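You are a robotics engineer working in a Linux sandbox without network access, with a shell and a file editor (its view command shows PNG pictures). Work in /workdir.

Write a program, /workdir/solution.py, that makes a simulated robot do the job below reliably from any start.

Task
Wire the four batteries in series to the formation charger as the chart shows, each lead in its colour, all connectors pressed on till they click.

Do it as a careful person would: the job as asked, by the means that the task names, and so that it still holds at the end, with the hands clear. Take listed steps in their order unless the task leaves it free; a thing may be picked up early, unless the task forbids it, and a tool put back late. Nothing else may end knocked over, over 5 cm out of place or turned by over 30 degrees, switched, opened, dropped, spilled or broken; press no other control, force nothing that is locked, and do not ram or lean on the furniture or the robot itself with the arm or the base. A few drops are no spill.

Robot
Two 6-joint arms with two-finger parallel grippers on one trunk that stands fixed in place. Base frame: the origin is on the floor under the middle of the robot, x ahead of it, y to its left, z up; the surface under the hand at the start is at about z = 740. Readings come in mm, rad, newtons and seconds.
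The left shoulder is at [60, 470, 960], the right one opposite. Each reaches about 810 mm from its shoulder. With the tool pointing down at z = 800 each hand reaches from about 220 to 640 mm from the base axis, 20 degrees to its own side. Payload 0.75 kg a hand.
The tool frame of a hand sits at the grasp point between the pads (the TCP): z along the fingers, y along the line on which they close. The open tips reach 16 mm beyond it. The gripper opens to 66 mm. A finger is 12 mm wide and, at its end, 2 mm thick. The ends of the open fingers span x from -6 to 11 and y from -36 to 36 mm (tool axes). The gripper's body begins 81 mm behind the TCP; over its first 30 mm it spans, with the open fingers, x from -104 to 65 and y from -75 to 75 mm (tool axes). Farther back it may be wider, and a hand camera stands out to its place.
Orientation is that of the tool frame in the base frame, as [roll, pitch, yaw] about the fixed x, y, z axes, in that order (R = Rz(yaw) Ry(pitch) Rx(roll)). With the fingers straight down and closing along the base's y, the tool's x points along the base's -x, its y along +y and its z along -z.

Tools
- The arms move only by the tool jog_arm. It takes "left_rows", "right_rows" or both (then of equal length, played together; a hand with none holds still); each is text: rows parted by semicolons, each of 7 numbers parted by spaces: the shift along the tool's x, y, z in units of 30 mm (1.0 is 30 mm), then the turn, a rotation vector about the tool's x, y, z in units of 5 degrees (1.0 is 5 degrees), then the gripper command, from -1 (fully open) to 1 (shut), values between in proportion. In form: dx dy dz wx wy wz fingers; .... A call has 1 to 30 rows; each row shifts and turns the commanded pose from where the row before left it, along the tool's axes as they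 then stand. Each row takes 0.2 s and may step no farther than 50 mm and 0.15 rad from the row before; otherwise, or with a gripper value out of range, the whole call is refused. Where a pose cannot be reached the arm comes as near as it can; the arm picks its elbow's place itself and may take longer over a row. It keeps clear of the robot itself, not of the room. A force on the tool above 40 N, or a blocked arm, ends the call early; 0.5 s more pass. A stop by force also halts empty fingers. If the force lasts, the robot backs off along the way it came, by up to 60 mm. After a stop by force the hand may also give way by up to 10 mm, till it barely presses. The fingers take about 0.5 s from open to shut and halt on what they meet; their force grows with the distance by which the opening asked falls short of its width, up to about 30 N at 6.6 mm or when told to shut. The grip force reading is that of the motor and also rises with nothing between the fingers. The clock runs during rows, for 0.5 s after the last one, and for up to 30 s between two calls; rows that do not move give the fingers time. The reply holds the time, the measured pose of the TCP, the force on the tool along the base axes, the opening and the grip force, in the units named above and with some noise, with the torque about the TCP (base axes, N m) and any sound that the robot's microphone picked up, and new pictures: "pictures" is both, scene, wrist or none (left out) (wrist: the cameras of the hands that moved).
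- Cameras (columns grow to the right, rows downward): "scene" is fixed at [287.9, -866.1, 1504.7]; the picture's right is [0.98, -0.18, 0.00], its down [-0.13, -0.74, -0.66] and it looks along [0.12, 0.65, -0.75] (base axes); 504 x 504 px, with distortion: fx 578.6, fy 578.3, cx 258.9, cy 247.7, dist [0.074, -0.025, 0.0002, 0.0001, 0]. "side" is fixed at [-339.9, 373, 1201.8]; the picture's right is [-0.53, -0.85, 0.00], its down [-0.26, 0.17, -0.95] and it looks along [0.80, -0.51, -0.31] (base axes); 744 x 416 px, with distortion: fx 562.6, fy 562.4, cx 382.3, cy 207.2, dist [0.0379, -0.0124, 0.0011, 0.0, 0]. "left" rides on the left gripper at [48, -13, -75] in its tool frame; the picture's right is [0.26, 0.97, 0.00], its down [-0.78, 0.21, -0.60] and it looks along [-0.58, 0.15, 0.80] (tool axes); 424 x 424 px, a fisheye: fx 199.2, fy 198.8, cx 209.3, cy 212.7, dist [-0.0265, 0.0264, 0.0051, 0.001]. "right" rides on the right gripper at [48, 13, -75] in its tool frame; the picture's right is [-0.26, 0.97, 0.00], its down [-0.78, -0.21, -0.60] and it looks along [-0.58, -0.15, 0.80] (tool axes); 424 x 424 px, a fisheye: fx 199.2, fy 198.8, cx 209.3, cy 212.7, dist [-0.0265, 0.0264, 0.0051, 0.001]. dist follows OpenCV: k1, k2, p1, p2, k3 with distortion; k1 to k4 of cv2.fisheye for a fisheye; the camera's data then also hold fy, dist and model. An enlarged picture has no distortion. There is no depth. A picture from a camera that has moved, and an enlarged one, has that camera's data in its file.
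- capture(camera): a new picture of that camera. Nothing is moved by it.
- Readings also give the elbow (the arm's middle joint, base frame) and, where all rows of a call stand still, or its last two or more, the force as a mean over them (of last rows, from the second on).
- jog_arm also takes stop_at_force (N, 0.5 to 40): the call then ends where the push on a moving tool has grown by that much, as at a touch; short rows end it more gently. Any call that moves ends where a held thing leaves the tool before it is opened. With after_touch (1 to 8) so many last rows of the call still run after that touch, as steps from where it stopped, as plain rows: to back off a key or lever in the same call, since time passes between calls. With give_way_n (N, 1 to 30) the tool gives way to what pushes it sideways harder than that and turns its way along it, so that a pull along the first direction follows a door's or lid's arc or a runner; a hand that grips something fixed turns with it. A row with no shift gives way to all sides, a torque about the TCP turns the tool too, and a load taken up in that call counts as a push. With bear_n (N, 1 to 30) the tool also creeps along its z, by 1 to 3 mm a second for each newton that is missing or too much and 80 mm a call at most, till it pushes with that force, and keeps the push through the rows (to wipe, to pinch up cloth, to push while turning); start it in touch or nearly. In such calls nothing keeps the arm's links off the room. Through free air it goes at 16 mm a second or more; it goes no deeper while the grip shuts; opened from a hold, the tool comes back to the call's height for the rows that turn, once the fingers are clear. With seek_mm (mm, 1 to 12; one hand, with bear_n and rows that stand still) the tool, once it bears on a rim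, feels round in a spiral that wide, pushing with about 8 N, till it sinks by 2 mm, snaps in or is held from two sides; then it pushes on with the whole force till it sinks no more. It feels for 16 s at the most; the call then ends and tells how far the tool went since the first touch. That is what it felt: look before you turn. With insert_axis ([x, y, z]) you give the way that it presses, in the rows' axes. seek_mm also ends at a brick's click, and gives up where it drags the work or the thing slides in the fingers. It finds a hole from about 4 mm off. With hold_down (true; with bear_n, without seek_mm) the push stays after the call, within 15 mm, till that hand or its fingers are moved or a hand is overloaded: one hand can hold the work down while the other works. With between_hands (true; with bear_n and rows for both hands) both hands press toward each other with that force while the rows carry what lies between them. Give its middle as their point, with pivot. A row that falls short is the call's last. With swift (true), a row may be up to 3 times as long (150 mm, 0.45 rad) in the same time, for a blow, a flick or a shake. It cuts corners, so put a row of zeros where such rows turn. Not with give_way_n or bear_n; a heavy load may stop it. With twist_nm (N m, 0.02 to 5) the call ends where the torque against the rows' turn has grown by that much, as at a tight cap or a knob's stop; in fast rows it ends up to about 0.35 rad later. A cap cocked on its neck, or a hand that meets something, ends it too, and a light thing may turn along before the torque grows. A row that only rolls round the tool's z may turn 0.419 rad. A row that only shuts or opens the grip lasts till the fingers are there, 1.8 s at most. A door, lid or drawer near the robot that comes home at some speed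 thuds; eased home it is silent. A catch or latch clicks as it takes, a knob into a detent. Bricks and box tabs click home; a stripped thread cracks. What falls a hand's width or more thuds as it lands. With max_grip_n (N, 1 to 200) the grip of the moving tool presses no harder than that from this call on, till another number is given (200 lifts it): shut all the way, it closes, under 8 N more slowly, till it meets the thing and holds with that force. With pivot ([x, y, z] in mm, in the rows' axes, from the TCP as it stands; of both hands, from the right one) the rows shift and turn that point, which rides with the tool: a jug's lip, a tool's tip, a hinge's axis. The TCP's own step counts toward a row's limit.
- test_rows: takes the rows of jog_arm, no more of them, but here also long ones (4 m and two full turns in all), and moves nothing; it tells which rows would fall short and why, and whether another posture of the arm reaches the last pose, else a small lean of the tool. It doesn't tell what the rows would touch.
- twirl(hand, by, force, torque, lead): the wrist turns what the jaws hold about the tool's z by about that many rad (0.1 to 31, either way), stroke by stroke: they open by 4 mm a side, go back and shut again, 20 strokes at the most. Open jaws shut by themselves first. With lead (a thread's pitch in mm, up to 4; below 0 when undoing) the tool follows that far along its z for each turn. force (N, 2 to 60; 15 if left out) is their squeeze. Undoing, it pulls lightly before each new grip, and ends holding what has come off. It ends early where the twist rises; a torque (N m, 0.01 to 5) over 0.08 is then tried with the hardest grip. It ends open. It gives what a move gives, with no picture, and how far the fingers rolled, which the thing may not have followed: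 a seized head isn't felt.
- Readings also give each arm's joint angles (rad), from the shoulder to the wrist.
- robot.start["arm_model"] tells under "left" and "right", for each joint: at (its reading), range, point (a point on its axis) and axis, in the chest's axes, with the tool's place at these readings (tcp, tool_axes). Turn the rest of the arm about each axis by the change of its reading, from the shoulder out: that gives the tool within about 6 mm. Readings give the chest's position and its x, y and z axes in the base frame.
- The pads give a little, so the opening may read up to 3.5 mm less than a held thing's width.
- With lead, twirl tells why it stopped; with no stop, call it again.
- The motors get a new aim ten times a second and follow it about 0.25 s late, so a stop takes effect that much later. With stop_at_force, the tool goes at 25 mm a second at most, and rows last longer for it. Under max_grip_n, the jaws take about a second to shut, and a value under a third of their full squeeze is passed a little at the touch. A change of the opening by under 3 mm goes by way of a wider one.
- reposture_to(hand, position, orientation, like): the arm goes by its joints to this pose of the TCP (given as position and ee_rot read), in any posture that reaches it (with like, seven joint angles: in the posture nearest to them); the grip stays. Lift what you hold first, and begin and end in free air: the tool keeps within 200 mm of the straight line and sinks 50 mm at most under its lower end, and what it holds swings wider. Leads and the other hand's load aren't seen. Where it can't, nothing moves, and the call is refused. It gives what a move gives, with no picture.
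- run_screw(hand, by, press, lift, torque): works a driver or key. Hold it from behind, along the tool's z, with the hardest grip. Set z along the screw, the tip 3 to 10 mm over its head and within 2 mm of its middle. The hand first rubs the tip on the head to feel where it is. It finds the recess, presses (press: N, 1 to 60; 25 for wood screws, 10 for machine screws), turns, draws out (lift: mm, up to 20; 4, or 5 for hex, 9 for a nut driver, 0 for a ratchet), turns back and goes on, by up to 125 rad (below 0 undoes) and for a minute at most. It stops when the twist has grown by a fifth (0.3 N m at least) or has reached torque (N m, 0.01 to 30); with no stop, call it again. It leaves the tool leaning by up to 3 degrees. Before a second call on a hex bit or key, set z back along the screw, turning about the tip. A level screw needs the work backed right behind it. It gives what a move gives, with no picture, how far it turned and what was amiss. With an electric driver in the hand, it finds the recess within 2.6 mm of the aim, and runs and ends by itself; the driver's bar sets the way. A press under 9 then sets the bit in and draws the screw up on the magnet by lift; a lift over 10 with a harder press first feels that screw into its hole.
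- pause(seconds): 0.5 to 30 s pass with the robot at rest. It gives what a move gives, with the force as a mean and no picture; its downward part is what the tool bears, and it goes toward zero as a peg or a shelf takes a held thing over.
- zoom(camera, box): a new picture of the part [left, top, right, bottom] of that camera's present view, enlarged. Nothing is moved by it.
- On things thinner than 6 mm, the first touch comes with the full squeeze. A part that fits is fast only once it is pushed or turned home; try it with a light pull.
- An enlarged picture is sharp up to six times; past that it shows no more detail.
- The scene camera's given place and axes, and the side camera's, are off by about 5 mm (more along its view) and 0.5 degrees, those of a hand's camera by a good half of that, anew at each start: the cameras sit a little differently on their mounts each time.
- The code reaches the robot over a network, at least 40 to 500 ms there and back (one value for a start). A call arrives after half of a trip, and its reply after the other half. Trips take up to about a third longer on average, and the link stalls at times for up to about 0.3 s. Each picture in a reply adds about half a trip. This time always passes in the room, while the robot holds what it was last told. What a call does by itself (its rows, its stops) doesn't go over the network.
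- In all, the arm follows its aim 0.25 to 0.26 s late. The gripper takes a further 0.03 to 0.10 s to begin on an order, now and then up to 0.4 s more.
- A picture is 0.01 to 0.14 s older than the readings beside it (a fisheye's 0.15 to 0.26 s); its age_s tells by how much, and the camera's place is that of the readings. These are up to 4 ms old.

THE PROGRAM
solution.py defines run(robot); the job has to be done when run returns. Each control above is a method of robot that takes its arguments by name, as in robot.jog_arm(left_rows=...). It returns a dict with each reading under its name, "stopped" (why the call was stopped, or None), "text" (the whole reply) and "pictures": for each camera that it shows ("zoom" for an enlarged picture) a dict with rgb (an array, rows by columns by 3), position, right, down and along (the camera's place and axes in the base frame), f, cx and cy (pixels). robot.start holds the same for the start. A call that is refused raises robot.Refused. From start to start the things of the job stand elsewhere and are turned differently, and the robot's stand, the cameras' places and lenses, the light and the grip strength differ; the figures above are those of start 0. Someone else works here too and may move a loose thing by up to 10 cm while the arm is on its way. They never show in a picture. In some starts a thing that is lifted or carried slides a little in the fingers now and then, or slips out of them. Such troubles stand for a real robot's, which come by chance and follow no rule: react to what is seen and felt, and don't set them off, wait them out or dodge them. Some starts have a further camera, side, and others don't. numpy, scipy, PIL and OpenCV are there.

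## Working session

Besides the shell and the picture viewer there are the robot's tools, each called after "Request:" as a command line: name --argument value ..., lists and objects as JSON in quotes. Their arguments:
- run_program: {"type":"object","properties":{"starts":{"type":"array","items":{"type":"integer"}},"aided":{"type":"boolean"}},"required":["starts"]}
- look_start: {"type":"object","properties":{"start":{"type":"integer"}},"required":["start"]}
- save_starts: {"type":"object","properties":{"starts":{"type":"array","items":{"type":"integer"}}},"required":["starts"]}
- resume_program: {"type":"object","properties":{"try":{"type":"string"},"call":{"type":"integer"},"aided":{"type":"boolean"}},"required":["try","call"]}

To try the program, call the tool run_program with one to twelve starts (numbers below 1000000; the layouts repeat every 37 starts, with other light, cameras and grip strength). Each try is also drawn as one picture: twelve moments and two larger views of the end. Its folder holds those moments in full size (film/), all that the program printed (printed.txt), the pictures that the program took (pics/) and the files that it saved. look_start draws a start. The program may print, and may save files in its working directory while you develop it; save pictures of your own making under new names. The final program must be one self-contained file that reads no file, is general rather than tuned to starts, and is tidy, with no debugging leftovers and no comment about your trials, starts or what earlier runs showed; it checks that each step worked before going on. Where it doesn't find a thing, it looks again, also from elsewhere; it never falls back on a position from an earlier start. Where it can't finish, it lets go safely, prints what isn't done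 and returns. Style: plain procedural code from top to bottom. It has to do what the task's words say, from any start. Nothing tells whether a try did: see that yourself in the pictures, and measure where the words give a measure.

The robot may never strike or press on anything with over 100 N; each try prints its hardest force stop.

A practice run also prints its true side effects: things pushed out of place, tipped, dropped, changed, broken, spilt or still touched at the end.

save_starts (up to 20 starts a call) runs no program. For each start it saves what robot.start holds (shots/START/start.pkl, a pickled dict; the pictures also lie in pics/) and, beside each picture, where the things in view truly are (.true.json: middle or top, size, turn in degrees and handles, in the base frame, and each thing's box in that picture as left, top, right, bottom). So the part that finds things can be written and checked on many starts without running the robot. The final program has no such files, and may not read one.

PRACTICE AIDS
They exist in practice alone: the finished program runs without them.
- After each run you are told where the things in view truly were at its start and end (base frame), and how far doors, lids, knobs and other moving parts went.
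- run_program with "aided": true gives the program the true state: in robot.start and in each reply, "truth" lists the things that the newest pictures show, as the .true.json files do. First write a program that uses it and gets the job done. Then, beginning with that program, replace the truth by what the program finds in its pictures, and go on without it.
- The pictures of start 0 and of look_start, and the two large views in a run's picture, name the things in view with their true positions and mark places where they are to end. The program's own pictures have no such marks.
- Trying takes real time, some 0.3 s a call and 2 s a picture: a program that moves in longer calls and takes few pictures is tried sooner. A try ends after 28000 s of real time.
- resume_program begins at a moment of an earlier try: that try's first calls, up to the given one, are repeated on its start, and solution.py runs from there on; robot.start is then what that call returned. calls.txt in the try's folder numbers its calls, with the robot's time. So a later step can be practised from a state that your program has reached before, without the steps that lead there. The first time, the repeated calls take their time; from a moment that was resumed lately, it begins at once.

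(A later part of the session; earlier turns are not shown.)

```bash
cd /workdir && cat src/e_act.py
```

```text
# ---------------------------------------------------------------- handling

def holds(arm):
    return abs(world.reply[arm.name + '_width'] - 2 * RADIUS + 1) < 2.2


def centred(held):
    """A connector's pose in the tool's frame, as the shut fingers leave it."""
    axis = held[:3, 2]
    R = Rotation.from_rotvec(np.cross(axis, unit(axis * (1, 0, 1)))).as_matrix() @ held[:3, :3]
    pinched = place(held, (0, 0, (PINCH - held[:3, 3]) @ axis))
    return pose(pinched * (1, 0, 1) - R[:, 2] * ((PINCH - held[:3, 3]) @ axis), R)


def take(arm, connector, grasp):
    """Shuts the fingers on a connector; gives its pose in the tool's frame, or None."""
    goal = connector.pose @ grasp
    stand_off = next((T for T in (shifted(goal @ pose((0, 0, -50)), rise * UP) for rise in (30, 15)) if slack(arm, solve(arm, T)) > 0), goal @ pose((0, 0, -50)))
    world.failed_grasps.append(goal)
    make_way(arm)
    arm.opening = PICK_OPENING
    if not (travel(arm, solve(arm, stand_off), 25) and glide(arm, goal @ pose((0, 0, -50))) and glide(arm, goal @ pose((0, 0, -27)), rest=2)):
        return None
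    seen = connector.pose if connector.post else last_look(arm, connector)
    if seen is not None:
        goal = seen @ grasp
        settle(arm, goal @ pose((0, 0, -22)), PINCH, 1.0)
        glide(arm, goal @ pose((0, 0, -12)), 6)
        if settle(arm, goal @ pose((0, 0, -11)), PINCH, 1.8) < 4 and glide(arm, goal @ pose((0, 0, -2)), 6):
            if norm(tool(arm)[:3, 3] - goal[:3, 3]) < 9 and settle(arm, goal, PINCH, 0.6) < 2.4:
                grip(arm, 0, 5)
                if holds(arm):
                    return centred(inverse(tool(arm)) @ seen)
    let_go(arm)
    return None


def lift(arm):
    """Lifts what the fingers have taken; lets go if it doesn't come along."""
    if glide(arm, shifted(tool(arm), 32 * UP), 8, force=0) and holds(arm):
        world.failed_grasps.pop()
        return True
    let_go(arm)
    return False


def let_go(arm):
    """Opens the fingers and draws the hand back."""
    grip(arm, PICK_OPENING, 4)
    start = tool(arm)
    goals = [shifted(start @ pose((0, 0, -back)), rise * UP) for back, rise in ((50, 0), (35, 10), (20, 25), (0, 40), (-15, 50))]
    for goal in sorted(goals, key=lambda goal: slack(arm, solve(arm, goal)) < 0):
        if glide(arm, goal, 10):
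            break
    if slack(arm, solve(arm, shifted(tool(arm), 30 * UP))) > 0:
        glide(arm, shifted(tool(arm), 30 * UP), 20)


def reach_with(arm, q, point, target):
    """Sets the first three of these joint angles so that a point of the tool comes to `target`."""
    q = q.copy()
    for _ in range(8):
        at = place(forward(arm, q), point)
        J = (place(forward(arm, q[:, None] + 1e-4 * np.eye(6)[:3]), point) - at[:, None]) / 1e-4
        step = np.linalg.solve(J @ np.swapaxes(J, 1, 2) + 50 * np.eye(3), J @ (target - at)[..., None])[..., 0]
        q[:, :3] = np.clip(q[:, :3] + np.clip(step, -0.3, 0.3), (JOINT_LOW + arm.offset)[:3], (JOINT_HIGH + arm.offset)[:3])
    return q


def load_clearance(arm, q, held, post=None):
    """The least gap between the room and the arm with the connector that it holds."""
    T = forward(arm, q)
    points = place(T @ held, [(0, 0, 6), (0, 0, 27)])
    load = np.minimum(room_distance(points, post), loose_distance(points)).min(-1) - 12
    return np.minimum(np.minimum(body_clearance(arm, q, post) - 4, finger_clearance(T, 2 * RADIUS, post)), load)


def carry(arm, held, goal, anchor, post=None, vias=()):
    """Takes the held connector to the tool pose `goal`, clear of everything and within its cable's length of `anchor`.

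    The cable's root goes by way of `vias`; the wrist turns at the first of them, where the cable hangs down from the hand.
    """
    ends, point = np.array([joints(arm), solve(arm, goal)]), place(held, CABLE_HANGS)
    a, b = place(forward(arm, ends), point)
    paths = [(34.0 * bool(vias) + 0.015 * norm(b - a), np.vstack([ends[:1], straight(arm, goal)]))]
    for height in (0, 805, 877, 892, 912, 935, 965):
        over_a, over_b = (shifted_to(p, max(height, p[2])) for p in (a, b))
        for penalty, detour in [(0.5, [])] if not vias else [(0.5, [vias[0], *vias]), (30.0, [])]:
            corners, leg = np.array([a, over_a, *detour, over_b, b]), 2 if detour else 1
            part = np.linspace(0, len(corners) - 1, 16 * len(corners) - 15)
            line = np.column_stack([np.interp(part, np.arange(len(corners)), column) for column in corners.T])
            for choice, window in enumerate(((leg, leg + 1), (leg - 0.7, leg + 0.7), (leg + 0.3, len(corners) - 1.9))):
                q = reach_with(arm, ends[0] + ramp(part, *window)[:, None] * (ends[1] - ends[0]), point, line)
                short = norm(place(forward(arm, q), point) - line).max()
                paths.append((penalty + 0.3 * choice + 0.02 * short + 0.015 * norm(np.diff(corners, axis=0)).sum(), np.vstack([q[:-1], ends[1:]])))
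    best = None
    for cost, q in paths:
        if slack(arm, q).min() > -0.08 and abs(np.diff(q, axis=0)).max() < 0.6 and (best is None or cost < best[0]):
            gaps, line = load_clearance(arm, q, held, post), place(forward(arm, q), point)
            needed = np.minimum(12, np.minimum(gaps[0] + 0.15 * norm(line - a), gaps[-1] + 0.15 * norm(line - b)))
            stretch = cable_needed(anchor, line) if anchor is not None else np.zeros(1)
            cost += 2 * max((needed - gaps).max(), 0) + 0.5 * max(stretch.max() - max(stretch[0], stretch[-1], CABLE_LENGTH - 10), 0)
            if best is None or cost < best[0]:
                best = cost, q, gaps.min() - min(gaps[0], gaps[-1], 2)
    return best is not None and best[2] > -2 and follow(arm, best[1], 20.0, rest=2) and holds(arm)


def show_pose(arm, held, anchor, goal):
    """A tool pose, if possible on the way to `goal`, at which the hand's camera sees bare table behind the held connector."""
    now, point = tool(arm), place(held, (0, 0, HEIGHT / 2))
    here = place(now, point)
    x, y, z, pitch, roll, yaw = combinations(*[[0, -30, 30, -70, 70, -120, 120]] * 2, [790, 830, 880], [0, -0.4, 0.4], [0, -0.4, 0.4], [0, -0.7, 0.7])
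    R, spots = turn(2, yaw) @ now[:3, :3] @ turn(1, pitch) @ turn(0, roll), np.column_stack([here[0] + x, here[1] + y, z])
    T = pose(spots - R @ point, R)
    cameras, q = place(T, arm.mount[:3, 3]), solve(arm, T)
    stretch = np.maximum(cable_needed(anchor, spots) - max(CABLE_LENGTH - 15, cable_needed(anchor, here[None])[0]), 0)
    cost = 0.002 * (norm(spots - here) + norm(spots - goal)) + 0.25 * (abs(pitch) + abs(roll) + abs(yaw)) + 0.04 * stretch
    others = np.vstack([np.zeros((1, 3))] + [np.vstack([other.middle, *([] if other.cable is None else other.cable)]) for other in world.loose])
    for across in np.array([(0, 0, 0), (22, 0, 8), (-22, 0, -8), (0, 16, 0), (0, -16, 0)]):
        way = unit(place(T, point + across) - cameras)
        ground = cameras + way * ((TABLE + 5 - cameras[:, 2]) / np.minimum(way[:, 2], -1e-3))[:, None]
        local = place(inverse(world.fixture), ground)[:, :2]
        bare = np.isinf(fixture_range(cameras, way)) & np.all((local > BENCH[0]) & (local < (220, BENCH[1][1])), -1)
        cost += 0.6 * ~bare + 0.12 * (cKDTree(others).query(ground)[0] < 18)
    cost[slack(arm, q) < 0.05] = np.inf
    chosen = np.argsort(cost)[:400]
    cost = cost[chosen] + shortfall(np.nan_to_num(load_clearance(arm, q[chosen], held)), 14, 7)
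    return T[chosen[cost.argmin()]] if np.isfinite(cost.min()) else now


def lower_on_post(arm, post, heading, held):
    """Lets the held connector feel its way on to the post; gives the tool's pose on the seat, or None after lifting it off again."""
    seated, mouth, clicks = seat_pose(post, heading) @ inverse(held), held[:3, 3], world.clicks
    for height in (10, 6, 3):
        creep(arm, shifted(seated, (POST_TOP - SEAT + height) * UP), mouth)
    if settle(arm, shifted(seated, (POST_TOP - SEAT + 3) * UP), mouth, 1.6) < 4:
        lower = forward(arm, solve(arm, shifted(tool(arm), -5 * UP)) - arm.offset)
        axis = unit((inverse(forward(arm, arm.read)) @ lower)[:3, 3])
        note(world.robot.jog_arm(**{arm.name + '_rows': '0 0 0 0 0 0 1;0 0 0 0 0 0 1'}, bear_n=7, seek_mm=7, insert_axis=axis.tolist()))
        arm.aim, arm.way, arm.lead = arm.read, np.zeros(6), np.zeros(6)
        off = place(tool(arm), mouth) - place(seated, mouth)
        if world.clicks > clicks or (norm(off[:2]) < 6 and off[2] < 8):
            return shifted(seated, off * (1, 1, 0) * min(1, 2 / (norm(off[:2]) + 0.01)))
    for _ in range(6):
        if place(tool(arm), mouth)[2] < POST_TOP + 12:
            glide(arm, shifted(tool(arm), 7 * UP), 4)
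    return None


def bear_down(arm, seated, most, centring=0.0):
    """Presses harder and harder, with up to `most` newtons, till a click is heard or the tool leaves its pose `seated`.

    It steers against a sideways drift by the share `centring`.
    """
    clicks, steer = world.clicks, np.zeros(2)
    for force in np.arange(8, most + 10, 4):
        off = tool(arm)[:3, 3] - seated[:3, 3]
        steer -= centring * off[:2]
        if world.clicks > clicks or off[2] < -5 or norm(off[:2]) > 8:
            break
        if not follow(arm, [solve(arm, shifted(seated, (*steer, off[2] - 0.5)))], rest=2, force=force) or felt(arm)[2] > most:
            break
    follow(arm, [joints(arm)], force=4)


def press_top(arm, post):
    """Presses a connector that sits loose on its post home with the shut fingertips."""
    lean = np.radians([0, 12, -12, 24, -24, 35, -35, 45, -45])
    G = grasp_pose(0, lean, HEIGHT + 3.5 * np.cos(lean) + 4.5 * abs(np.sin(lean)))
    cost, q = seat_costs(arm, post, G)
    kind, heading = np.unravel_index((cost + 0.1 * np.nan_to_num(abs(q - joints(arm)).max(-1))).argmin(), cost.shape)
    seated, clicks = seat_pose(post, HEADINGS[heading]) @ G[kind], world.clicks
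    arm.opening = 0
    if np.isfinite(cost.min()) and travel(arm, solve(arm, shifted(seated, 35 * UP)), 20):
        glide(arm, shifted(seated, 20 * UP), 8)
        settle(arm, shifted(seated, 14 * UP), PINCH, 1.0)
        glide(arm, shifted(seated, 2 * UP), 3, force=2)
        if world.clicks == clicks:
            bear_down(arm, seated, 26, 0.6)
        glide(arm, shifted(tool(arm), 45 * UP), 12)


def bring_down(arm, held, goal, anchor):
    """Takes the held connector to just over the tool pose `goal`, at which it is on the table; tells whether it got there."""
    vias = [anchor + 125 * UP] if abs(solve(arm, goal) - joints(arm))[5] > 1.6 else []
    if not (holds(arm) and carry(arm, held, shifted(goal, 22 * UP), anchor, vias=vias)):
        return False
    return glide(arm, shifted(goal, 2 * UP), 6, force=0) and norm(tool(arm)[:3, 3] - goal[:3, 3]) < 15


def set_down(arm, held, link, anchor, busy):
    """Puts the held connector on the table, away from the place `busy`, and lets go."""
    for goal in resting_poses(arm, held, anchor, busy)[:12:2]:
        if bring_down(arm, held, goal, anchor):
            creep(arm, goal, PINCH, force=1)
            break
    for end in ends_on(link):
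        end.far_end = shifted_to(place(tool(arm) @ held, (0, 0, HEIGHT / 2)), TABLE + RADIUS)
    let_go(arm)


def pivot(arm, held, link, post, anchor):
    """Lets the table turn the held connector between the pads if it can be plugged better then; gives its pose in the tool's frame."""
    for attempt in range(3):
        cost = seating_cost(arm, post, held)
        able = holds(arm) and cost > PIVOT_COST + 0.5 and place(inverse(held), PINCH)[2] < 15
        plans = [plan for plan in pivot_plans(arm, held, post, anchor) if plan[0] + PIVOT_COST / 2 < cost] if able else []
        if not plans:
            break
        _, poses, expected = plans[min(3 * attempt, len(plans) - 1)]
        swung = bring_down(arm, held, poses[0], anchor) and follow(arm, solve(arm, poses), 4, force=6)
        for force in (9, 12, 15):
            if swung and tool(arm)[2, 3] > poses[-1, 2, 3] + 1.5 and felt(arm)[2] < 20:
                follow(arm, solve(arm, poses[-1:]), rest=2, force=force)
        glide(arm, shifted(tool(arm), 35 * UP), 8, force=0)
        held = check_hold(arm, expected if swung else held, link, post, anchor)[0]
    return held


def check_hold(arm, held, link, post, anchor):
    """The held connector's pose in the tool's frame, and whether a picture bears it out."""
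    if not holds(arm):
        return held, False
    carry(arm, held, show_pose(arm, held, anchor, seat_pose(post, 0, POST_TOP + 25)[:3, 3]), anchor)
    seen = look_in_hand(arm, link.colour, held)
    return (held, False) if seen is None else (seen, True)


def choose_heading(arm, held, link, post, anchor):
    """The best heading of the boot on `post`, and the tool's pose over the post for it."""
    cost, q = (value[0] for value in seat_costs(arm, post, inverse(held)[None]))
    cost = cost + boot_costs(link, post, anchor) + 0.05 * np.nan_to_num(abs(q[:, 5] - joints(arm)[5]))
    heading = HEADINGS[cost.argmin()]
    return heading, seat_pose(post, heading, POST_TOP + 16) @ inverse(held) if np.isfinite(cost.min()) else None


def lay(arm, held, wrist, source, spot):
    """Lifts the held connector till its lead's other end, now at `source`, hangs free, and lowers that end on to `spot`.

    The wrist ends up turned as it is for the tool pose `wrist`.
    """
    track, point = np.vstack([np.linspace(tool(arm)[:3, 3], source, 20), np.linspace(source, spot, 20)]), place(held, CABLE_HANGS)
    height = CABLE_LENGTH + (945 if fixture_distance(shifted_to(track, TABLE + RADIUS)).min() < 3 else 825)
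    q = reach_with(arm, solve(arm, wrist)[None], point, spot[None] + (CABLE_LENGTH + 5) * UP)[0]
    return holds(arm) and carry(arm, held, forward(arm, q), None, vias=[shifted_to(source, height), shifted_to(spot, height)])


def plug(arm, held, link, post, anchor):
    """Puts the held connector on `post` and presses it home; its lead's other end is at `anchor`. Tells whether it got on."""
    heading, hover = choose_heading(arm, held, link, post, anchor)
    vias = [anchor + 125 * UP, place(seat_pose(post, heading), (85, 0, 70))] if ends_on(link) else []
    if hover is None or not holds(arm) or not carry(arm, held, hover, anchor, post, vias):
        return False
    clicks = world.clicks
    seated = lower_on_post(arm, post, heading, held)
    if seated is None:
        return False
    if world.clicks == clicks:
        bear_down(arm, seated, 20)
    world.plugged[post] = connector_at(seat_pose(post, heading), link.colour, post, far_end=anchor, bystanders=[other.middle for other in world.loose])
    let_go(arm)
    for _ in range(2):
        if world.clicks == clicks:
            press_top(arm, post)
    world.plugged[post].clicked = world.clicks > clicks
    return True
```

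```bash
cd /workdir && cat src/f_job.py src/z_run.py src/dev.py src/hooks.py build.sh lc.sh
```

```text
# ---------------------------------------------------------------- the job

def done(link):
    return sum(end.clicked for end in ends_on(link)) == 2


def count_loose(colour):
    return sum(2 - len(ends_on(link)) for link in LINKS if link.colour == colour)


def observe(colour):
    """Finds the loose connectors of a colour, and their cables; looks farther while some are missing."""
    near, far = ('right', 'left') if colour == 'black' else ('left', 'right')
    views, count = [], count_loose(colour)
    for stage, side in enumerate((near, 'strips', far)):
        views += survey(LOOKOUTS[side])
        world.loose = []
        found = find_connectors(views, colour, count, [753])
        if stage and len(found) < count:
            found = find_connectors(views, colour, count, [753, 775, 795, 815])
        if len(found) == count:
            break
    for other in COLOURS:
        if other != colour and count_loose(other) and (stage or 'black' not in (colour, other)):
            find_connectors(views, other, count_loose(other), [753])
    for name in {connector.colour for connector in world.loose}:
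        pair_up(views, name)
    return found


def mismatch(connector, end):
    """What speaks against a connector being on the lead of a plugged `end`: it isn't where that was left, or it was there before."""
    if end.post is None:
        return 0.0
    return min((norm(connector.middle - end.far_end) / 35) ** 2, 12) - 6 + 25 * any(norm(connector.middle - spot) < 7 for spot in end.bystanders)


def pair_up(views, colour):
    """Gives each loose connector of a colour its lead's other end, how sure that is, and the course of its cable."""
    loose = [connector for connector in world.loose if connector.colour == colour]
    ends = loose + [ends_on(link)[0] for link in LINKS if link.colour == colour and len(ends_on(link)) == 1]
    cables = trace_cables(views, colour, ends) if len(ends) > 1 else {}
    ways = sorted((sum(cables[one, other][0] + mismatch(ends[one], ends[other]) - 24 for one, other in pairs), pairs)
                  for pairs in pairings(list(range(len(ends))), count_loose(colour) - len(loose)))
    for pair in ways[0][1]:
        cost, course = cables[pair]
        for one, other in (pair, pair[::-1]):
            ends[one].partner = ends[other]
            ends[one].sureness = min([total - ways[0][0] for total, pairs in ways if pair not in pairs], default=99)
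            ends[one].cable = np.linspace(course[:-1], course[1:], 3, endpoint=False).reshape(-1, 3) if cost < 15 else None


def bare_posts(posts, distances):
    """Those of these posts whose bright tops show in pictures from above."""
    views = survey([POSTS[post] for post in posts], POST_TOP, distances)
    marks = [tuple(mark[:2]) for match in filter(None, map(match_posts, views)) for mark in match.marks]
    return [post for post in posts if POSTS[post] in marks]


def check_posts():
    """Strikes off the connectors whose posts show bare, and do so again at a second look."""
    for post in bare_posts(bare_posts(list(world.plugged), (190, 230)), (150, 175)):
        del world.plugged[post]


def best_option(link, connectors):
    """The best choice of connector, arm, grasp and post for the next end of a link; None if there is no way.

    A connector is plugged as it is picked, or pivoted in the fingers first; failing that, it is laid down elsewhere.
    """
    posts, kinds, options = [post for post in link.posts if post not in world.plugged], grasps(), []
    for arm in world.arms:
        picks = [(connector, *pick_costs(arm, connector, kinds)) for connector in connectors if norm(connector.middle - arm.shoulder) < 780]
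        for post in posts if picks else ():
            seats = seat_costs(arm, post, kinds.poses[0, kinds.direct])
            for connector, pick, q in picks:
                anchor, rest = (ends_on(link)[0].middle, 0.0) if ends_on(link) else choose_spot(arm, link, post, connector)
                plugging = plugging_costs(kinds, q, seats, boot_costs(link, post, anchor))
                costs = pick + np.minimum(np.minimum(plugging, PIVOT_COST + pivoting_costs(kinds, plugging)), 7 + 0.4 * (abs(kinds.lean) - 1.3) ** 2)
                options.append(Record(arm=arm, connector=connector, post=post, anchor=anchor, rest=rest, cost=costs.min(),
                                      grasp=kinds.poses.reshape(-1, 4, 4)[costs.argmin()]))
    return min((option for option in options if np.isfinite(option.cost)), key=lambda option: option.cost + option.rest, default=None)


def in_a_heap(link, option, source):
    """Whether the held lead, whose other end is at `source`, shares the place where that end is to be laid with another of its colour."""
    others = [other.middle for other in world.loose if other.colour == link.colour and other is not option.connector.partner]
    own = min(norm(source - option.anchor), norm(option.connector.middle - option.anchor))
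    return link.colour == 'black' and link.clearings < 3 and own < 120 and any(norm(other - option.anchor) < 70 for other in others)


def deliver(link, option, held, source):
    """Plugs the held connector, or else puts it down.

    A first end's partner, now at `source`, is laid where it is easy to find, or out of the way if this lead isn't to be plugged yet.
    """
    arm, post, first = option.arm, option.post, not ends_on(link)
    anchor, hover = source if first else option.anchor, None
    if not (first and in_a_heap(link, option, source)):
        held = pivot(arm, held, link, post, anchor)
        hover = choose_heading(arm, held, link, post, option.anchor)[1]
    if first:
        spot, wrist = (parking_spot(arm, source, option.anchor), tool(arm)) if hover is None else (option.anchor, hover)
        link.setbacks, link.clearings = 0, link.clearings + (hover is None)
        world.tried.append(spot)
        anchor = spot if lay(arm, held, wrist, source, spot) else source
    for _ in range(0 if hover is None else 4):
        if plug(arm, held, link, post, anchor):
            return
        held, seen = check_hold(arm, held, link, post, anchor)
        if not seen:
            break
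        held = pivot(arm, held, link, post, anchor)
    set_down(arm, held, link, anchor, option.anchor)


def advance(link):
    """Looks for the next end of a link on the table, takes it and delivers it."""
    connectors = observe(link.colour)
    if ends_on(link):
        connectors = [connector for connector in connectors if connector.partner is ends_on(link)[0] and connector.sureness > 5]
    else:
        connectors = [connector for connector in connectors if connector.partner is None or connector.partner.post is None]
    option = best_option(link, connectors)
    if option is None:
        link.setbacks += MOST_SETBACKS
        return
    connector = option.connector
    for end in ends_on(link):
        end.far_end = connector.middle
    if not examine(option.arm, connector):
        world.phantoms.append(connector.middle)
        option = None
    option = option and best_option(link, [connector])
    link.setbacks += 1 if option else 2
    world.tried.append(connector.middle)
    held = option and take(option.arm, connector, option.grasp)
    if held is not None and lift(option.arm):
        world.loose = [other for other in world.loose if other is not connector]
        deliver(link, option, held, (connector.partner or connector).middle)


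def replug(link, end):
    """Pulls an end off its post and plugs it anew: it hasn't clicked, or its lead's other end can't be had where it lies."""
    observe(link.colour)
    del world.plugged[end.post]
    option, pops = best_option(link, [end]), world.pops
    held = option and take(option.arm, end, option.grasp)
    if held is not None and lift(option.arm):
        deliver(link, option, held if end.clicked else check_hold(option.arm, held, link, end.post, end.far_end)[0], end.far_end)
        return
    world.plugged[end.post], link.setbacks = end, MOST_SETBACKS - 1
    if held is not None:
        end.clicked = world.pops == pops
    check_posts()


def wire(link):
    """Works on a link till both its ends have clicked or the tries are used up."""
    world.loose, world.tried, world.failed_grasps, world.phantoms = [], [], [], []
    for _ in range(12):
        ends, pops = sorted(ends_on(link), key=lambda end: end.clicked), world.pops
        if done(link):
            return
        link.spots = link.spots or {post: laying_spots(link, post) for post in link.posts}
        if ends and (not ends[0].clicked or link.setbacks >= MOST_SETBACKS):
            replug(link, ends[0])
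        else:
            advance(link)
            if world.pops > pops:
                check_posts()


def set_up(robot):
    """Finds the batteries, calibrates both arms and finds the chart; tells whether that worked."""
    world.robot, world.arms = robot, [new_arm(name, robot.start) for name in ('left', 'right')]
    note(robot.start)
    for arm in world.arms:
        resume(arm)
        park(arm)
    first, views = find_fixture() or find_fixture(), []
    for arm in sorted(world.arms, key=lambda arm: arm is not first):
        make_way(arm)
        more = first and (calibrate_arm(arm) or calibrate_arm(arm))
        if not more:
            return False
        views += more
    for view in views:
        aim_view(view)
        classify(view)
    find_chart(views + survey(LOOKOUTS['strips']))
    return True


def run(robot):
    if set_up(robot):
        observe('blue')
        charger_links = sorted(LINKS[:2], key=lambda link: covering(link, [other for other in world.loose if other.colour != link.colour]))
        for _ in range(3):
            for link in charger_links + LINKS[2:]:
                wire(link)
            check_posts()
            if all(map(done, LINKS)):
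                break
    for arm in world.arms:
        park(arm)
    for link in LINKS:
        if not done(link):
            print(f'Not done: the {link.colour} lead from {link.posts[0]} to {link.posts[1]}.')
import os,re,pickle,time
np.set_printoptions(precision=2,suppress=True,linewidth=200)
def startno():
    m=re.search(r'start(\d+)',os.getcwd()); return int(m.group(1)) if m else 0
DOWN=np.diag([-1.,1,-1])
def ori(yaw,tilt,roll=0): return turn(2,np.radians(yaw))@turn(1,-np.radians(tilt))@turn(0,np.radians(roll))@DOWN
def boot(robot):
    world.robot=robot; world.arms=[new_arm(h,robot.start) for h in('left','right')]; world.matches=[]; world.fixture=None
    note(robot.start)
    for a in world.arms: resume(a)
def cons(r,col=''): return [t for t in r['truth'] if t['name'].endswith(col+' connector')]
def cal(robot,which=('right','left')):
    boot(robot)
    for a in world.arms: park(a)
    first=find_fixture(); V=[]
    for a in sorted(world.arms,key=lambda a:a is not first):
        if a.name in which: V+=calibrate_arm(a)
        park(a)
    for a in world.arms: print(a.name,np.degrees(a.offset).round(1),a.mount_error[:3].round(1),[(len(m.marks),round(float(np.sqrt((m.miss**2).mean())),2)) for m in world.matches if m.view.arm is a])
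    print('fixture',world.fixture[:2,3],np.degrees(world.fixture[1,0]).round(2),world.reply['time'])
    return V
def save(name,*x):
    w=dict(vars(world)); w['robot']=None; w['reply']={k:v for k,v in w['reply'].items() if k!='pictures'}
    pickle.dump((w,*x),open(name,'wb'))
def restore(name,robot=None):
    w,*x=pickle.load(open(name,'rb')); vars(world).update(w); world.robot=robot
    return x
LIMIT=2100
_run=run
TRUTH={}
def fmt(x):
    if isinstance(x,np.ndarray) and x.shape==(4,4): return 'T'+str(x[:3,3].round(1))
    if isinstance(x,Record): return getattr(x,'name',None) or (desc(x.pose) if hasattr(x,'pose') else '')
    if isinstance(x,(list,tuple)): return ''
    return str(x)
def loc(p): return place(inverse(world.fixture),p)
def desc(T):
    m=loc(place(T,(0,0,16.5)))
    return f"({m[0]:.1f},{m[1]:.1f},{m[2]:.1f}) tilt {np.degrees(np.arccos(np.clip(T[2,2],-1,1))):.0f} top@{np.degrees(np.arctan2(T[1,2],T[0,2])):.0f} boot@{np.degrees(np.arctan2(T[1,0],T[0,0])):.0f}/{np.degrees(np.arcsin(T[2,0])):.0f}"
def gdesc(G):
    H=inverse(G); p=place(G,PINCH); z=G[:3,2]
    return f"lean {np.degrees(np.arctan2(G[2,0],-G[2,2])):.0f} s {p[2]:.1f} off {np.hypot(*p[:2]):.1f} around {np.degrees(np.arctan2(-G[0,1],G[1,1])):.0f}"
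def truth(p):
    if not TRUTH.get('t'): return ''
    o=np.append(np.round((world.fixture[:2,3]-(25,0))/50)*50+(25,0),0)
    t=min(TRUTH['t'],key=lambda t:norm(t['centre']-o-loc(p)))
    return f"| true {t['centre']-o} err {(loc(p)-(t['centre']-o)).round(1)} tilt {t['tilt']} yaw {t['yaw']}"
def log(*a): print(f"[{world.reply['time']:.0f}s #{NC[0]}]",*a)
NC=[0]; SAVED=[]
def hook(name,after):
    f=globals()[name]
    def g(*a,**k):
        t0=time.process_time(); r=f(*a,**k); dt=time.process_time()-t0
        m=after(r,*a,**k)
        if m is not None: log(name,m,f'cpu {dt:.0f}' if dt>4 else '')
        return r
    globals()[name]=g
def keep(tag,*x):
    m=world.matches; world.matches=[]; o=[a.optics for a in world.arms]
    for a in world.arms: a.optics=a.optics and Record(**{**vars(slim(a.optics)),'rgb':np.zeros((424,424,0))})
    save(f'{NC[0]:04d}_{tag}.pkl',*x,TRUTH.get('t')); world.matches=m
    for a,v in zip(world.arms,o): a.optics=v
LAST={}
def slim(v):
    w=Record(**vars(v))
    for k in('maps','hand','reach','bare','gaps'): vars(w).pop(k,None)
    return w
def a_obs(r,col):
    return col+''.join(f"\n      {c.colour[:3]} {desc(c.pose)} flaw {c.flaw:.2f} -> {None if c.partner is None else (loc(c.partner.middle)[:2].round(),round(float(c.sureness),1),c.cable is not None)}" for c in world.loose)
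hook('observe',a_obs)
def a_find(r,views,col): keep('find_'+col,[slim(v) for v in views])
hook('pair_up',a_find)
hook('best_option',lambda o,l,c:f'NONE of {len(c)}' if o is None else f"{o.cost:.2f}+{o.rest:.2f} {o.arm.name} {loc(o.connector.middle)[:2].round()} {o.post} {gdesc(o.grasp)}  anchor {loc(o.anchor)[:2].round()}")
def a_insp(r,arm,t,*a): LAST['insp']=LAST.get('insp',[])+r
hook('inspect',a_insp)
def a_ex(r,arm,c):
    V=LAST.pop('insp',[]); keep('exam',[slim(v) for v in V],c.colour,c.middle); return f"{r} {desc(c.pose)} flaw {c.flaw:.2f} views {len(V)} {truth(c.middle)}"
hook('examine',a_ex)
def a_cu(r,*a): LAST['cu']=r
hook('close_up',a_cu)
def a_ll(r,arm,c):
    keep('last',slim(LAST['cu']),c.colour,c.pose); return 'gone' if r is None else f"{(place(r,(0,0,16.5))-c.middle).round(1)}"
hook('last_look',a_ll)
hook('grip',lambda r,arm,o,*a:f"{o} -> {r}" if o==0 else None)
def a_pick(r,arm,c,g):
    LAST['held']=r; return 'FAILED' if r is None else gdesc(inverse(r))+f" q {joints(arm).round(2)}"
hook('take',a_pick)
hook('lift',lambda r,arm:None if r else 'FAILED')
hook('pivot',lambda r,arm,held,l,p,a:None if r is held and seating_cost(arm,p,r)<2 else ('UNCHANGED' if r is held else gdesc(inverse(r)))+f' cost {seating_cost(arm,p,r):.1f}')
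hook('bring_down',lambda r,arm,h,g,a:None if r else f'FAILED {(tool(arm)[:3,3]-g[:3,3]).round(1)}')
hook('pivot_plans',lambda r,arm,held,*a:f"{len(r)} "+(f"{r[0][0]:.1f} {gdesc(inverse(r[0][2]))} at {desc(r[0][1][-1]@r[0][2])}" if r else ''))
hook('in_a_heap',lambda r,*a:'HEAP' if r else None)
_settle=settle
def settle(arm,goal,point,tol):
    global creep
    c0=creep; L=[]
    def creep(*a,**k):
        L.append((place(tool(arm),point)-place(goal,point)).round(1)); return c0(*a,**k)
    try: r=_settle(arm,goal,point,tol)
    finally: creep=c0
    if r>2.3: log('settle',round(r,1),tol,*L,'F',world.reply[arm.name+'_ft_force'])
    return r
hook('lay',lambda r,arm,held,w,s,spot:f"{r} from {loc(s)[:2].round()} to {loc(spot)[:2].round()} root at {loc(place(tool(arm)@held,CABLE_HANGS)).round()}")
hook('check_posts',lambda r:str(list(world.plugged)))
hook('plug',lambda r,arm,held,l,p,a:p+' '+('OFF' if p not in world.plugged else 'CLICKED' if world.plugged[p].clicked else 'UNCLICKED'))
hook('replug',lambda r,l,e:'done '+e.post)
hook('resting_poses',lambda r,arm,held,*a:desc(r[0]@held) if r else 'NONE')
def a_ih(r,arm,col,h):
    keep('hand',slim(LAST['cu']),col,h,r)
    if r is None: return 'NO FIT '+truth(place(tool(arm)@h,(0,0,16.5)))
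    LAST['held']=r; T=tool(arm)@r
    return f"{gdesc(inverse(r))} mouth moved {(r[:3,3]-h[:3,3]).round(1)} now {desc(T)} {truth(place(T,(0,0,16.5)))}"
hook('look_in_hand',a_ih)
hook('carry',lambda r,arm,h,*a,**k:None if r else f"FAILED w {world.reply[arm.name+'_width']}")
TR=[]
def traced(name):
    f=globals()[name]
    def g(arm,*a):
        global send
        s0=send; L=[]; post=a[0] if isinstance(a[0],str) else LAST.get('post'); LAST['post']=post; held=LAST['held']
        def send(arm,aims,rest=1):
            r=s0(arm,aims,rest); e=loc((tool(arm)@held)[:3,3] if name!='press_top' else place(tool(arm),(2.9,0,16)))-(*POSTS[post],0); f=world.reply.get(arm.name+'_mean force')
            L.append(f"({e[0]:.1f},{e[1]:.1f},{e[2]:.1f}"+(f"|{f[2]:.0f}" if f is not None else '')+f"{'*' if world.reply.get('heard') else ''})"); return r
        pre=''
        if name=='lower_on_post':
            c0=world.clicks
            T=tool(arm)@held; m=place(T,(0,0,16.5))
            if TRUTH.get('t'): close_up(arm,m,32)
            pre=f"q {joints(arm).round(2)} {desc(T)} {truth(m)}\n      "
        try: r=f(arm,*a)
        finally: send=s0
        if name=='lower_on_post':
            T=tool(arm)@held; L.append(f" END {(loc(T[:3,3])-(*POSTS[post],0)).round(1)} {'CLICK' if world.clicks>c0 else ''} {LAST.get('seek')}")
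        log(name,post,'FAILED' if r is None and name=='lower_on_post' else '',pre+''.join(L)); return r
    globals()[name]=g
for n in('lower_on_post','bear_down','press_top'): traced(n)
hook('resume',lambda r,arm:LAST.get('text') if world.matches else None)
_send=send
def send(arm,aims,rest=1):
    r=_send(arm,aims,rest)
    if len(aims): LAST['text']=f"lead {((arm.aim-arm.read)*1e3).round()} q {arm.read.round(2)}"
    return r
hook('set_down',lambda r,*a:'done')
hook('sight_fixture',lambda r,arm,reach:f'{arm.name} {len(world.matches[-1].marks) if r[1] else 0}' if reach>100 else None)
hook('travel',lambda r,*a,**k:None if r else 'FAILED')
hook('find_chart',lambda r,*a:f"{loc(world.chart[:3,3]).round()} {world.chart_width} fixture {world.fixture[:2,3].round(1)} res {np.mean([norm(m.miss).mean() for m in world.matches]):.2f} n {len(world.matches)}")
class Rb:
    def __init__(s,robot): s.robot=robot; s.start=robot.start
    def __getattr__(s,k):
        if k=='Refused': return s.robot.Refused
        def f(**kw):
            if world.reply and world.reply['time']>LIMIT: raise TimeoutError
            r=getattr(s.robot,k)(**kw); NC[0]+=1
            if 'seek_mm' in kw: LAST['seek']=str(r['stopped']).split('):')[-1].split('; the comm')[0][:40]+str([l.split(':')[1] for l in r['text'].split('\n') if 'first touch' in l])
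            if r.get('truth') and r.get('pictures'): TRUTH['t']=[t for t in r['truth'] if 'connector' in t['name']] or TRUTH.get('t')
            if world.reply and 'seek_mm' not in kw and (r.get('stopped') or (r.get('heard') and 'snap' not in str(r['heard']))): log('!!',k,r.get('stopped'),r.get('heard'))
            return r
        return f
def run(robot):
    import sys,traceback; sys.stdout=open('log.txt','w',buffering=1)
    try: _run(Rb(robot))
    except Exception: print(traceback.format_exc())
    log('END',sum(getattr(e,'clicked',0) for e in world.plugged.values()),'clicked; cpu',round(time.process_time()))
#!/bin/bash
# ./build.sh         -> dev build (core + run + dev hooks);  ./build.sh X.py -> core + run + dev + X.py ; ./build.sh final
cd /workdir/src; cat [a-y]_*.py > ../core.py
if [ "$1" = final ]; then cat ../core.py z_run.py > ../solution.py; else cat ../core.py z_run.py dev.py ${1:-hooks.py} > ../solution.py; fi
python3 -m pyflakes ../solution.py 2>/dev/null | head; python3 -c "import ast;ast.parse(open('../solution.py').read())"
#!/bin/bash
./lg.sh $1 $2 $3 $4 | grep -v -e '^      ' -e lower_on -e bear_down -e ' grip ' -e last_look -e '^  ' -e ' observe' -e ' resume' -e press_top | sed -e 's/ #[0-9]*\]/]/' -e 's/| true.*err/err/' -e 's/ around [-0-9]*//' -e 's/(the readings.*one//' | cut -c1-${5:-150}
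```

```bash
cd /workdir && cat ed.py && cat t3.py && grep -h '!!' runs/028_*/log.txt | cut -c1-220 | head -30 && cat h4.py | head -60 && cat vis.py
```

```text
def sub(path,pairs):
    s=open(path).read()
    for a,b in pairs:
        if isinstance(a,tuple):
            i=s.index(a[0]); j=s.index(a[1],i) if a[1] else len(s); s=s[:i]+b+s[j:]
        else:
            assert s.count(a)==1,(path,a,s.count(a)); s=s.replace(a,b)
    open(path,'w').write(s)
import sys
exec(open('vis.py').read())
def show(pk,name,q,dz):
    restore(pk); arm=[a for a in world.arms if a.name==name][0]; T=shifted(forward(arm,np.array(q)),dz*UP); B=body_balls(arm); P=place(T,B[:,:3]); g=room_distance(P)-B[:,3]
    loc=lambda p:place(inverse(world.fixture),p)
    print(pk,'tcp',loc(T[:3,3]).round(),'z',T[:3,2].round(2),'x',T[:3,0].round(2))
    for k in np.argsort(g)[:4]: print('   ',B[k],loc(P[k]).round(),g[k].round(1))
    e,w,_=chain(arm,np.array(q)); print('    wrist',loc(w).round(),'elbow',loc(e).round())
show('runs/028_start159/0415_hand.pkl','right',[0.86,0.88,1.13,-1.21,0.77,-1.49],-12)
show('runs/028_start159/0415_hand.pkl','right',[0.89,0.89,1.15,-1.34,0.79,-1.37],0)
show('runs/028_start167/0175_hand.pkl','left',[1.15,1.02,0.9,-1.3,0.94,-1.44],-4)
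show('runs/028_start167/0175_hand.pkl','left',[1.12,1.01,0.79,-1.04,0.97,-1.69],-11)
show('runs/028_start167/0175_hand.pkl','left',[1.15,1.01,0.86,-1.24,0.96,-1.5],-15)
[967s #379] !! jog_arm stopped in row 3 (left hand): the force on the tool passed its limit at 40 N (the readings are from after the stop); the commanded pose is now the measured one None
[1053s #442] !! jog_arm stopped in row 7 (right hand): the force on the tool passed its limit at 42 N (the readings are from after the stop); the commanded pose is now the measured one None
[1067s #446] !! jog_arm None pop
[1657s #665] !! jog_arm None pop
[1884s #750] !! jog_arm None pop
[1914s #866] !! jog_arm stopped in row 3 (right hand): the force on the tool passed its limit at 40 N (the readings are from after the stop); the commanded pose is now the measured one snap
[1157s #496] !! jog_arm stopped in row 7 (right hand): the force on the tool passed its limit at 40 N (the readings are from after the stop); the commanded pose is now the measured one None
[1161s #498] !! jog_arm None pop
[1163s #499] !! jog_arm stopped in row 9 (right hand): the arm was blocked; the commanded pose is now the measured one None
[1166s #500] !! jog_arm stopped in row 8 (right hand): the force on the tool passed its limit at 40 N (the readings are from after the stop); the commanded pose is now the measured one pop
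[1371s #589] !! jog_arm None thud
[1630s #685] !! jog_arm stopped in row 14 (right hand): the held thing left the tool; the commanded pose is now the measured one None
[1779s #736] !! jog_arm None thud
[2008s #827] !! jog_arm stopped in row 3 (right hand): the force on the tool passed its limit at 40 N (the readings are from after the stop); the commanded pose is now the measured one None
[2009s #828] !! jog_arm None pop
[1023s #446] !! jog_arm None pop
exec(open('h1.py').read().split("if __name__")[0])
import sys
NEW='''def misfit(seen, T, softness, boot=True):
    outside = cylinder_outline(seen, place(T, (0, 0, HEIGHT / 2 - %s * boot)), T[:3, 2], RADIUS - 0.2 - %s * boot, HEIGHT - 0.2 - %s * boot)
    if boot:
        outside = np.minimum(outside, cylinder_outline(seen, place(T, (BOOT_END - 5, 0, BOOT_LEVEL)), T[:3, 0], BOOT_RADIUS, 10))
    return (0.5 - 0.5 * np.tanh(outside / softness) - seen.shown) * seen.weight * seen.step
'''
EX=[]
for f in sorted(glob.glob('runs/027_start*/*_exam.pkl'))[::2]:
    V,col,m,T=restore(f); EX.append((dict(vars(world)),[classify(v) for v in V],col,m,T))
def table(name):
    E=[]
    for w,V,col,m,T in EX:
        vars(world).update(w); c=fit_connector(V,col,m)
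        if c is None or c.flaw>1.3: continue
        o=np.append(np.round((world.fixture[:2,3]-(25,0))/50)*50+(25,0),0); l=place(inverse(world.fixture),c.middle)
        t=min(T,key=lambda t:norm(t['centre']-o-l)); e=l-(t['centre']-o)
        E.append([e@c.pose[:3,2],norm(e),abs(np.degrees(np.arccos(c.pose[2,2]))-t['tilt']),c.margin,c.flaw])
    E=np.array(E); print(name,'table',len(E),'mean',E.mean(0).round(2),'sd',E.std(0).round(2),'min margin',np.sort(E[:,3])[:4].round(),flush=True)
for a in eval(sys.argv[1]):
    exec(NEW%a)
    if any(a): test(str(a),[])
    table(str(a))
exec(open('/workdir/core.py').read()); exec(open('/workdir/src/dev.py').read())
from mont import mont
import glob
def draw(view,poses,cols=((0,255,0),(255,255,0),(255,0,255)),gain=1.0):
    im=np.clip(255*(view.rgb/255.)**(1/gain),0,255).astype(np.uint8).copy(); a=np.linspace(0,2*np.pi,25)
    for T,c in zip(poses,list(cols)*9):
        if T is None: continue
        for z,r in((0,11),(0,6),(33,11)):
            cv2.polylines(im,[project(view,place(T,np.column_stack([r*np.cos(a),r*np.sin(a),z+0*a]))).round().astype(np.int32)],False,c,1)
        cv2.polylines(im,[project(view,place(T,[(11,0,20),(21,0,20)])).round().astype(np.int32)],False,c,2)
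    return im
```

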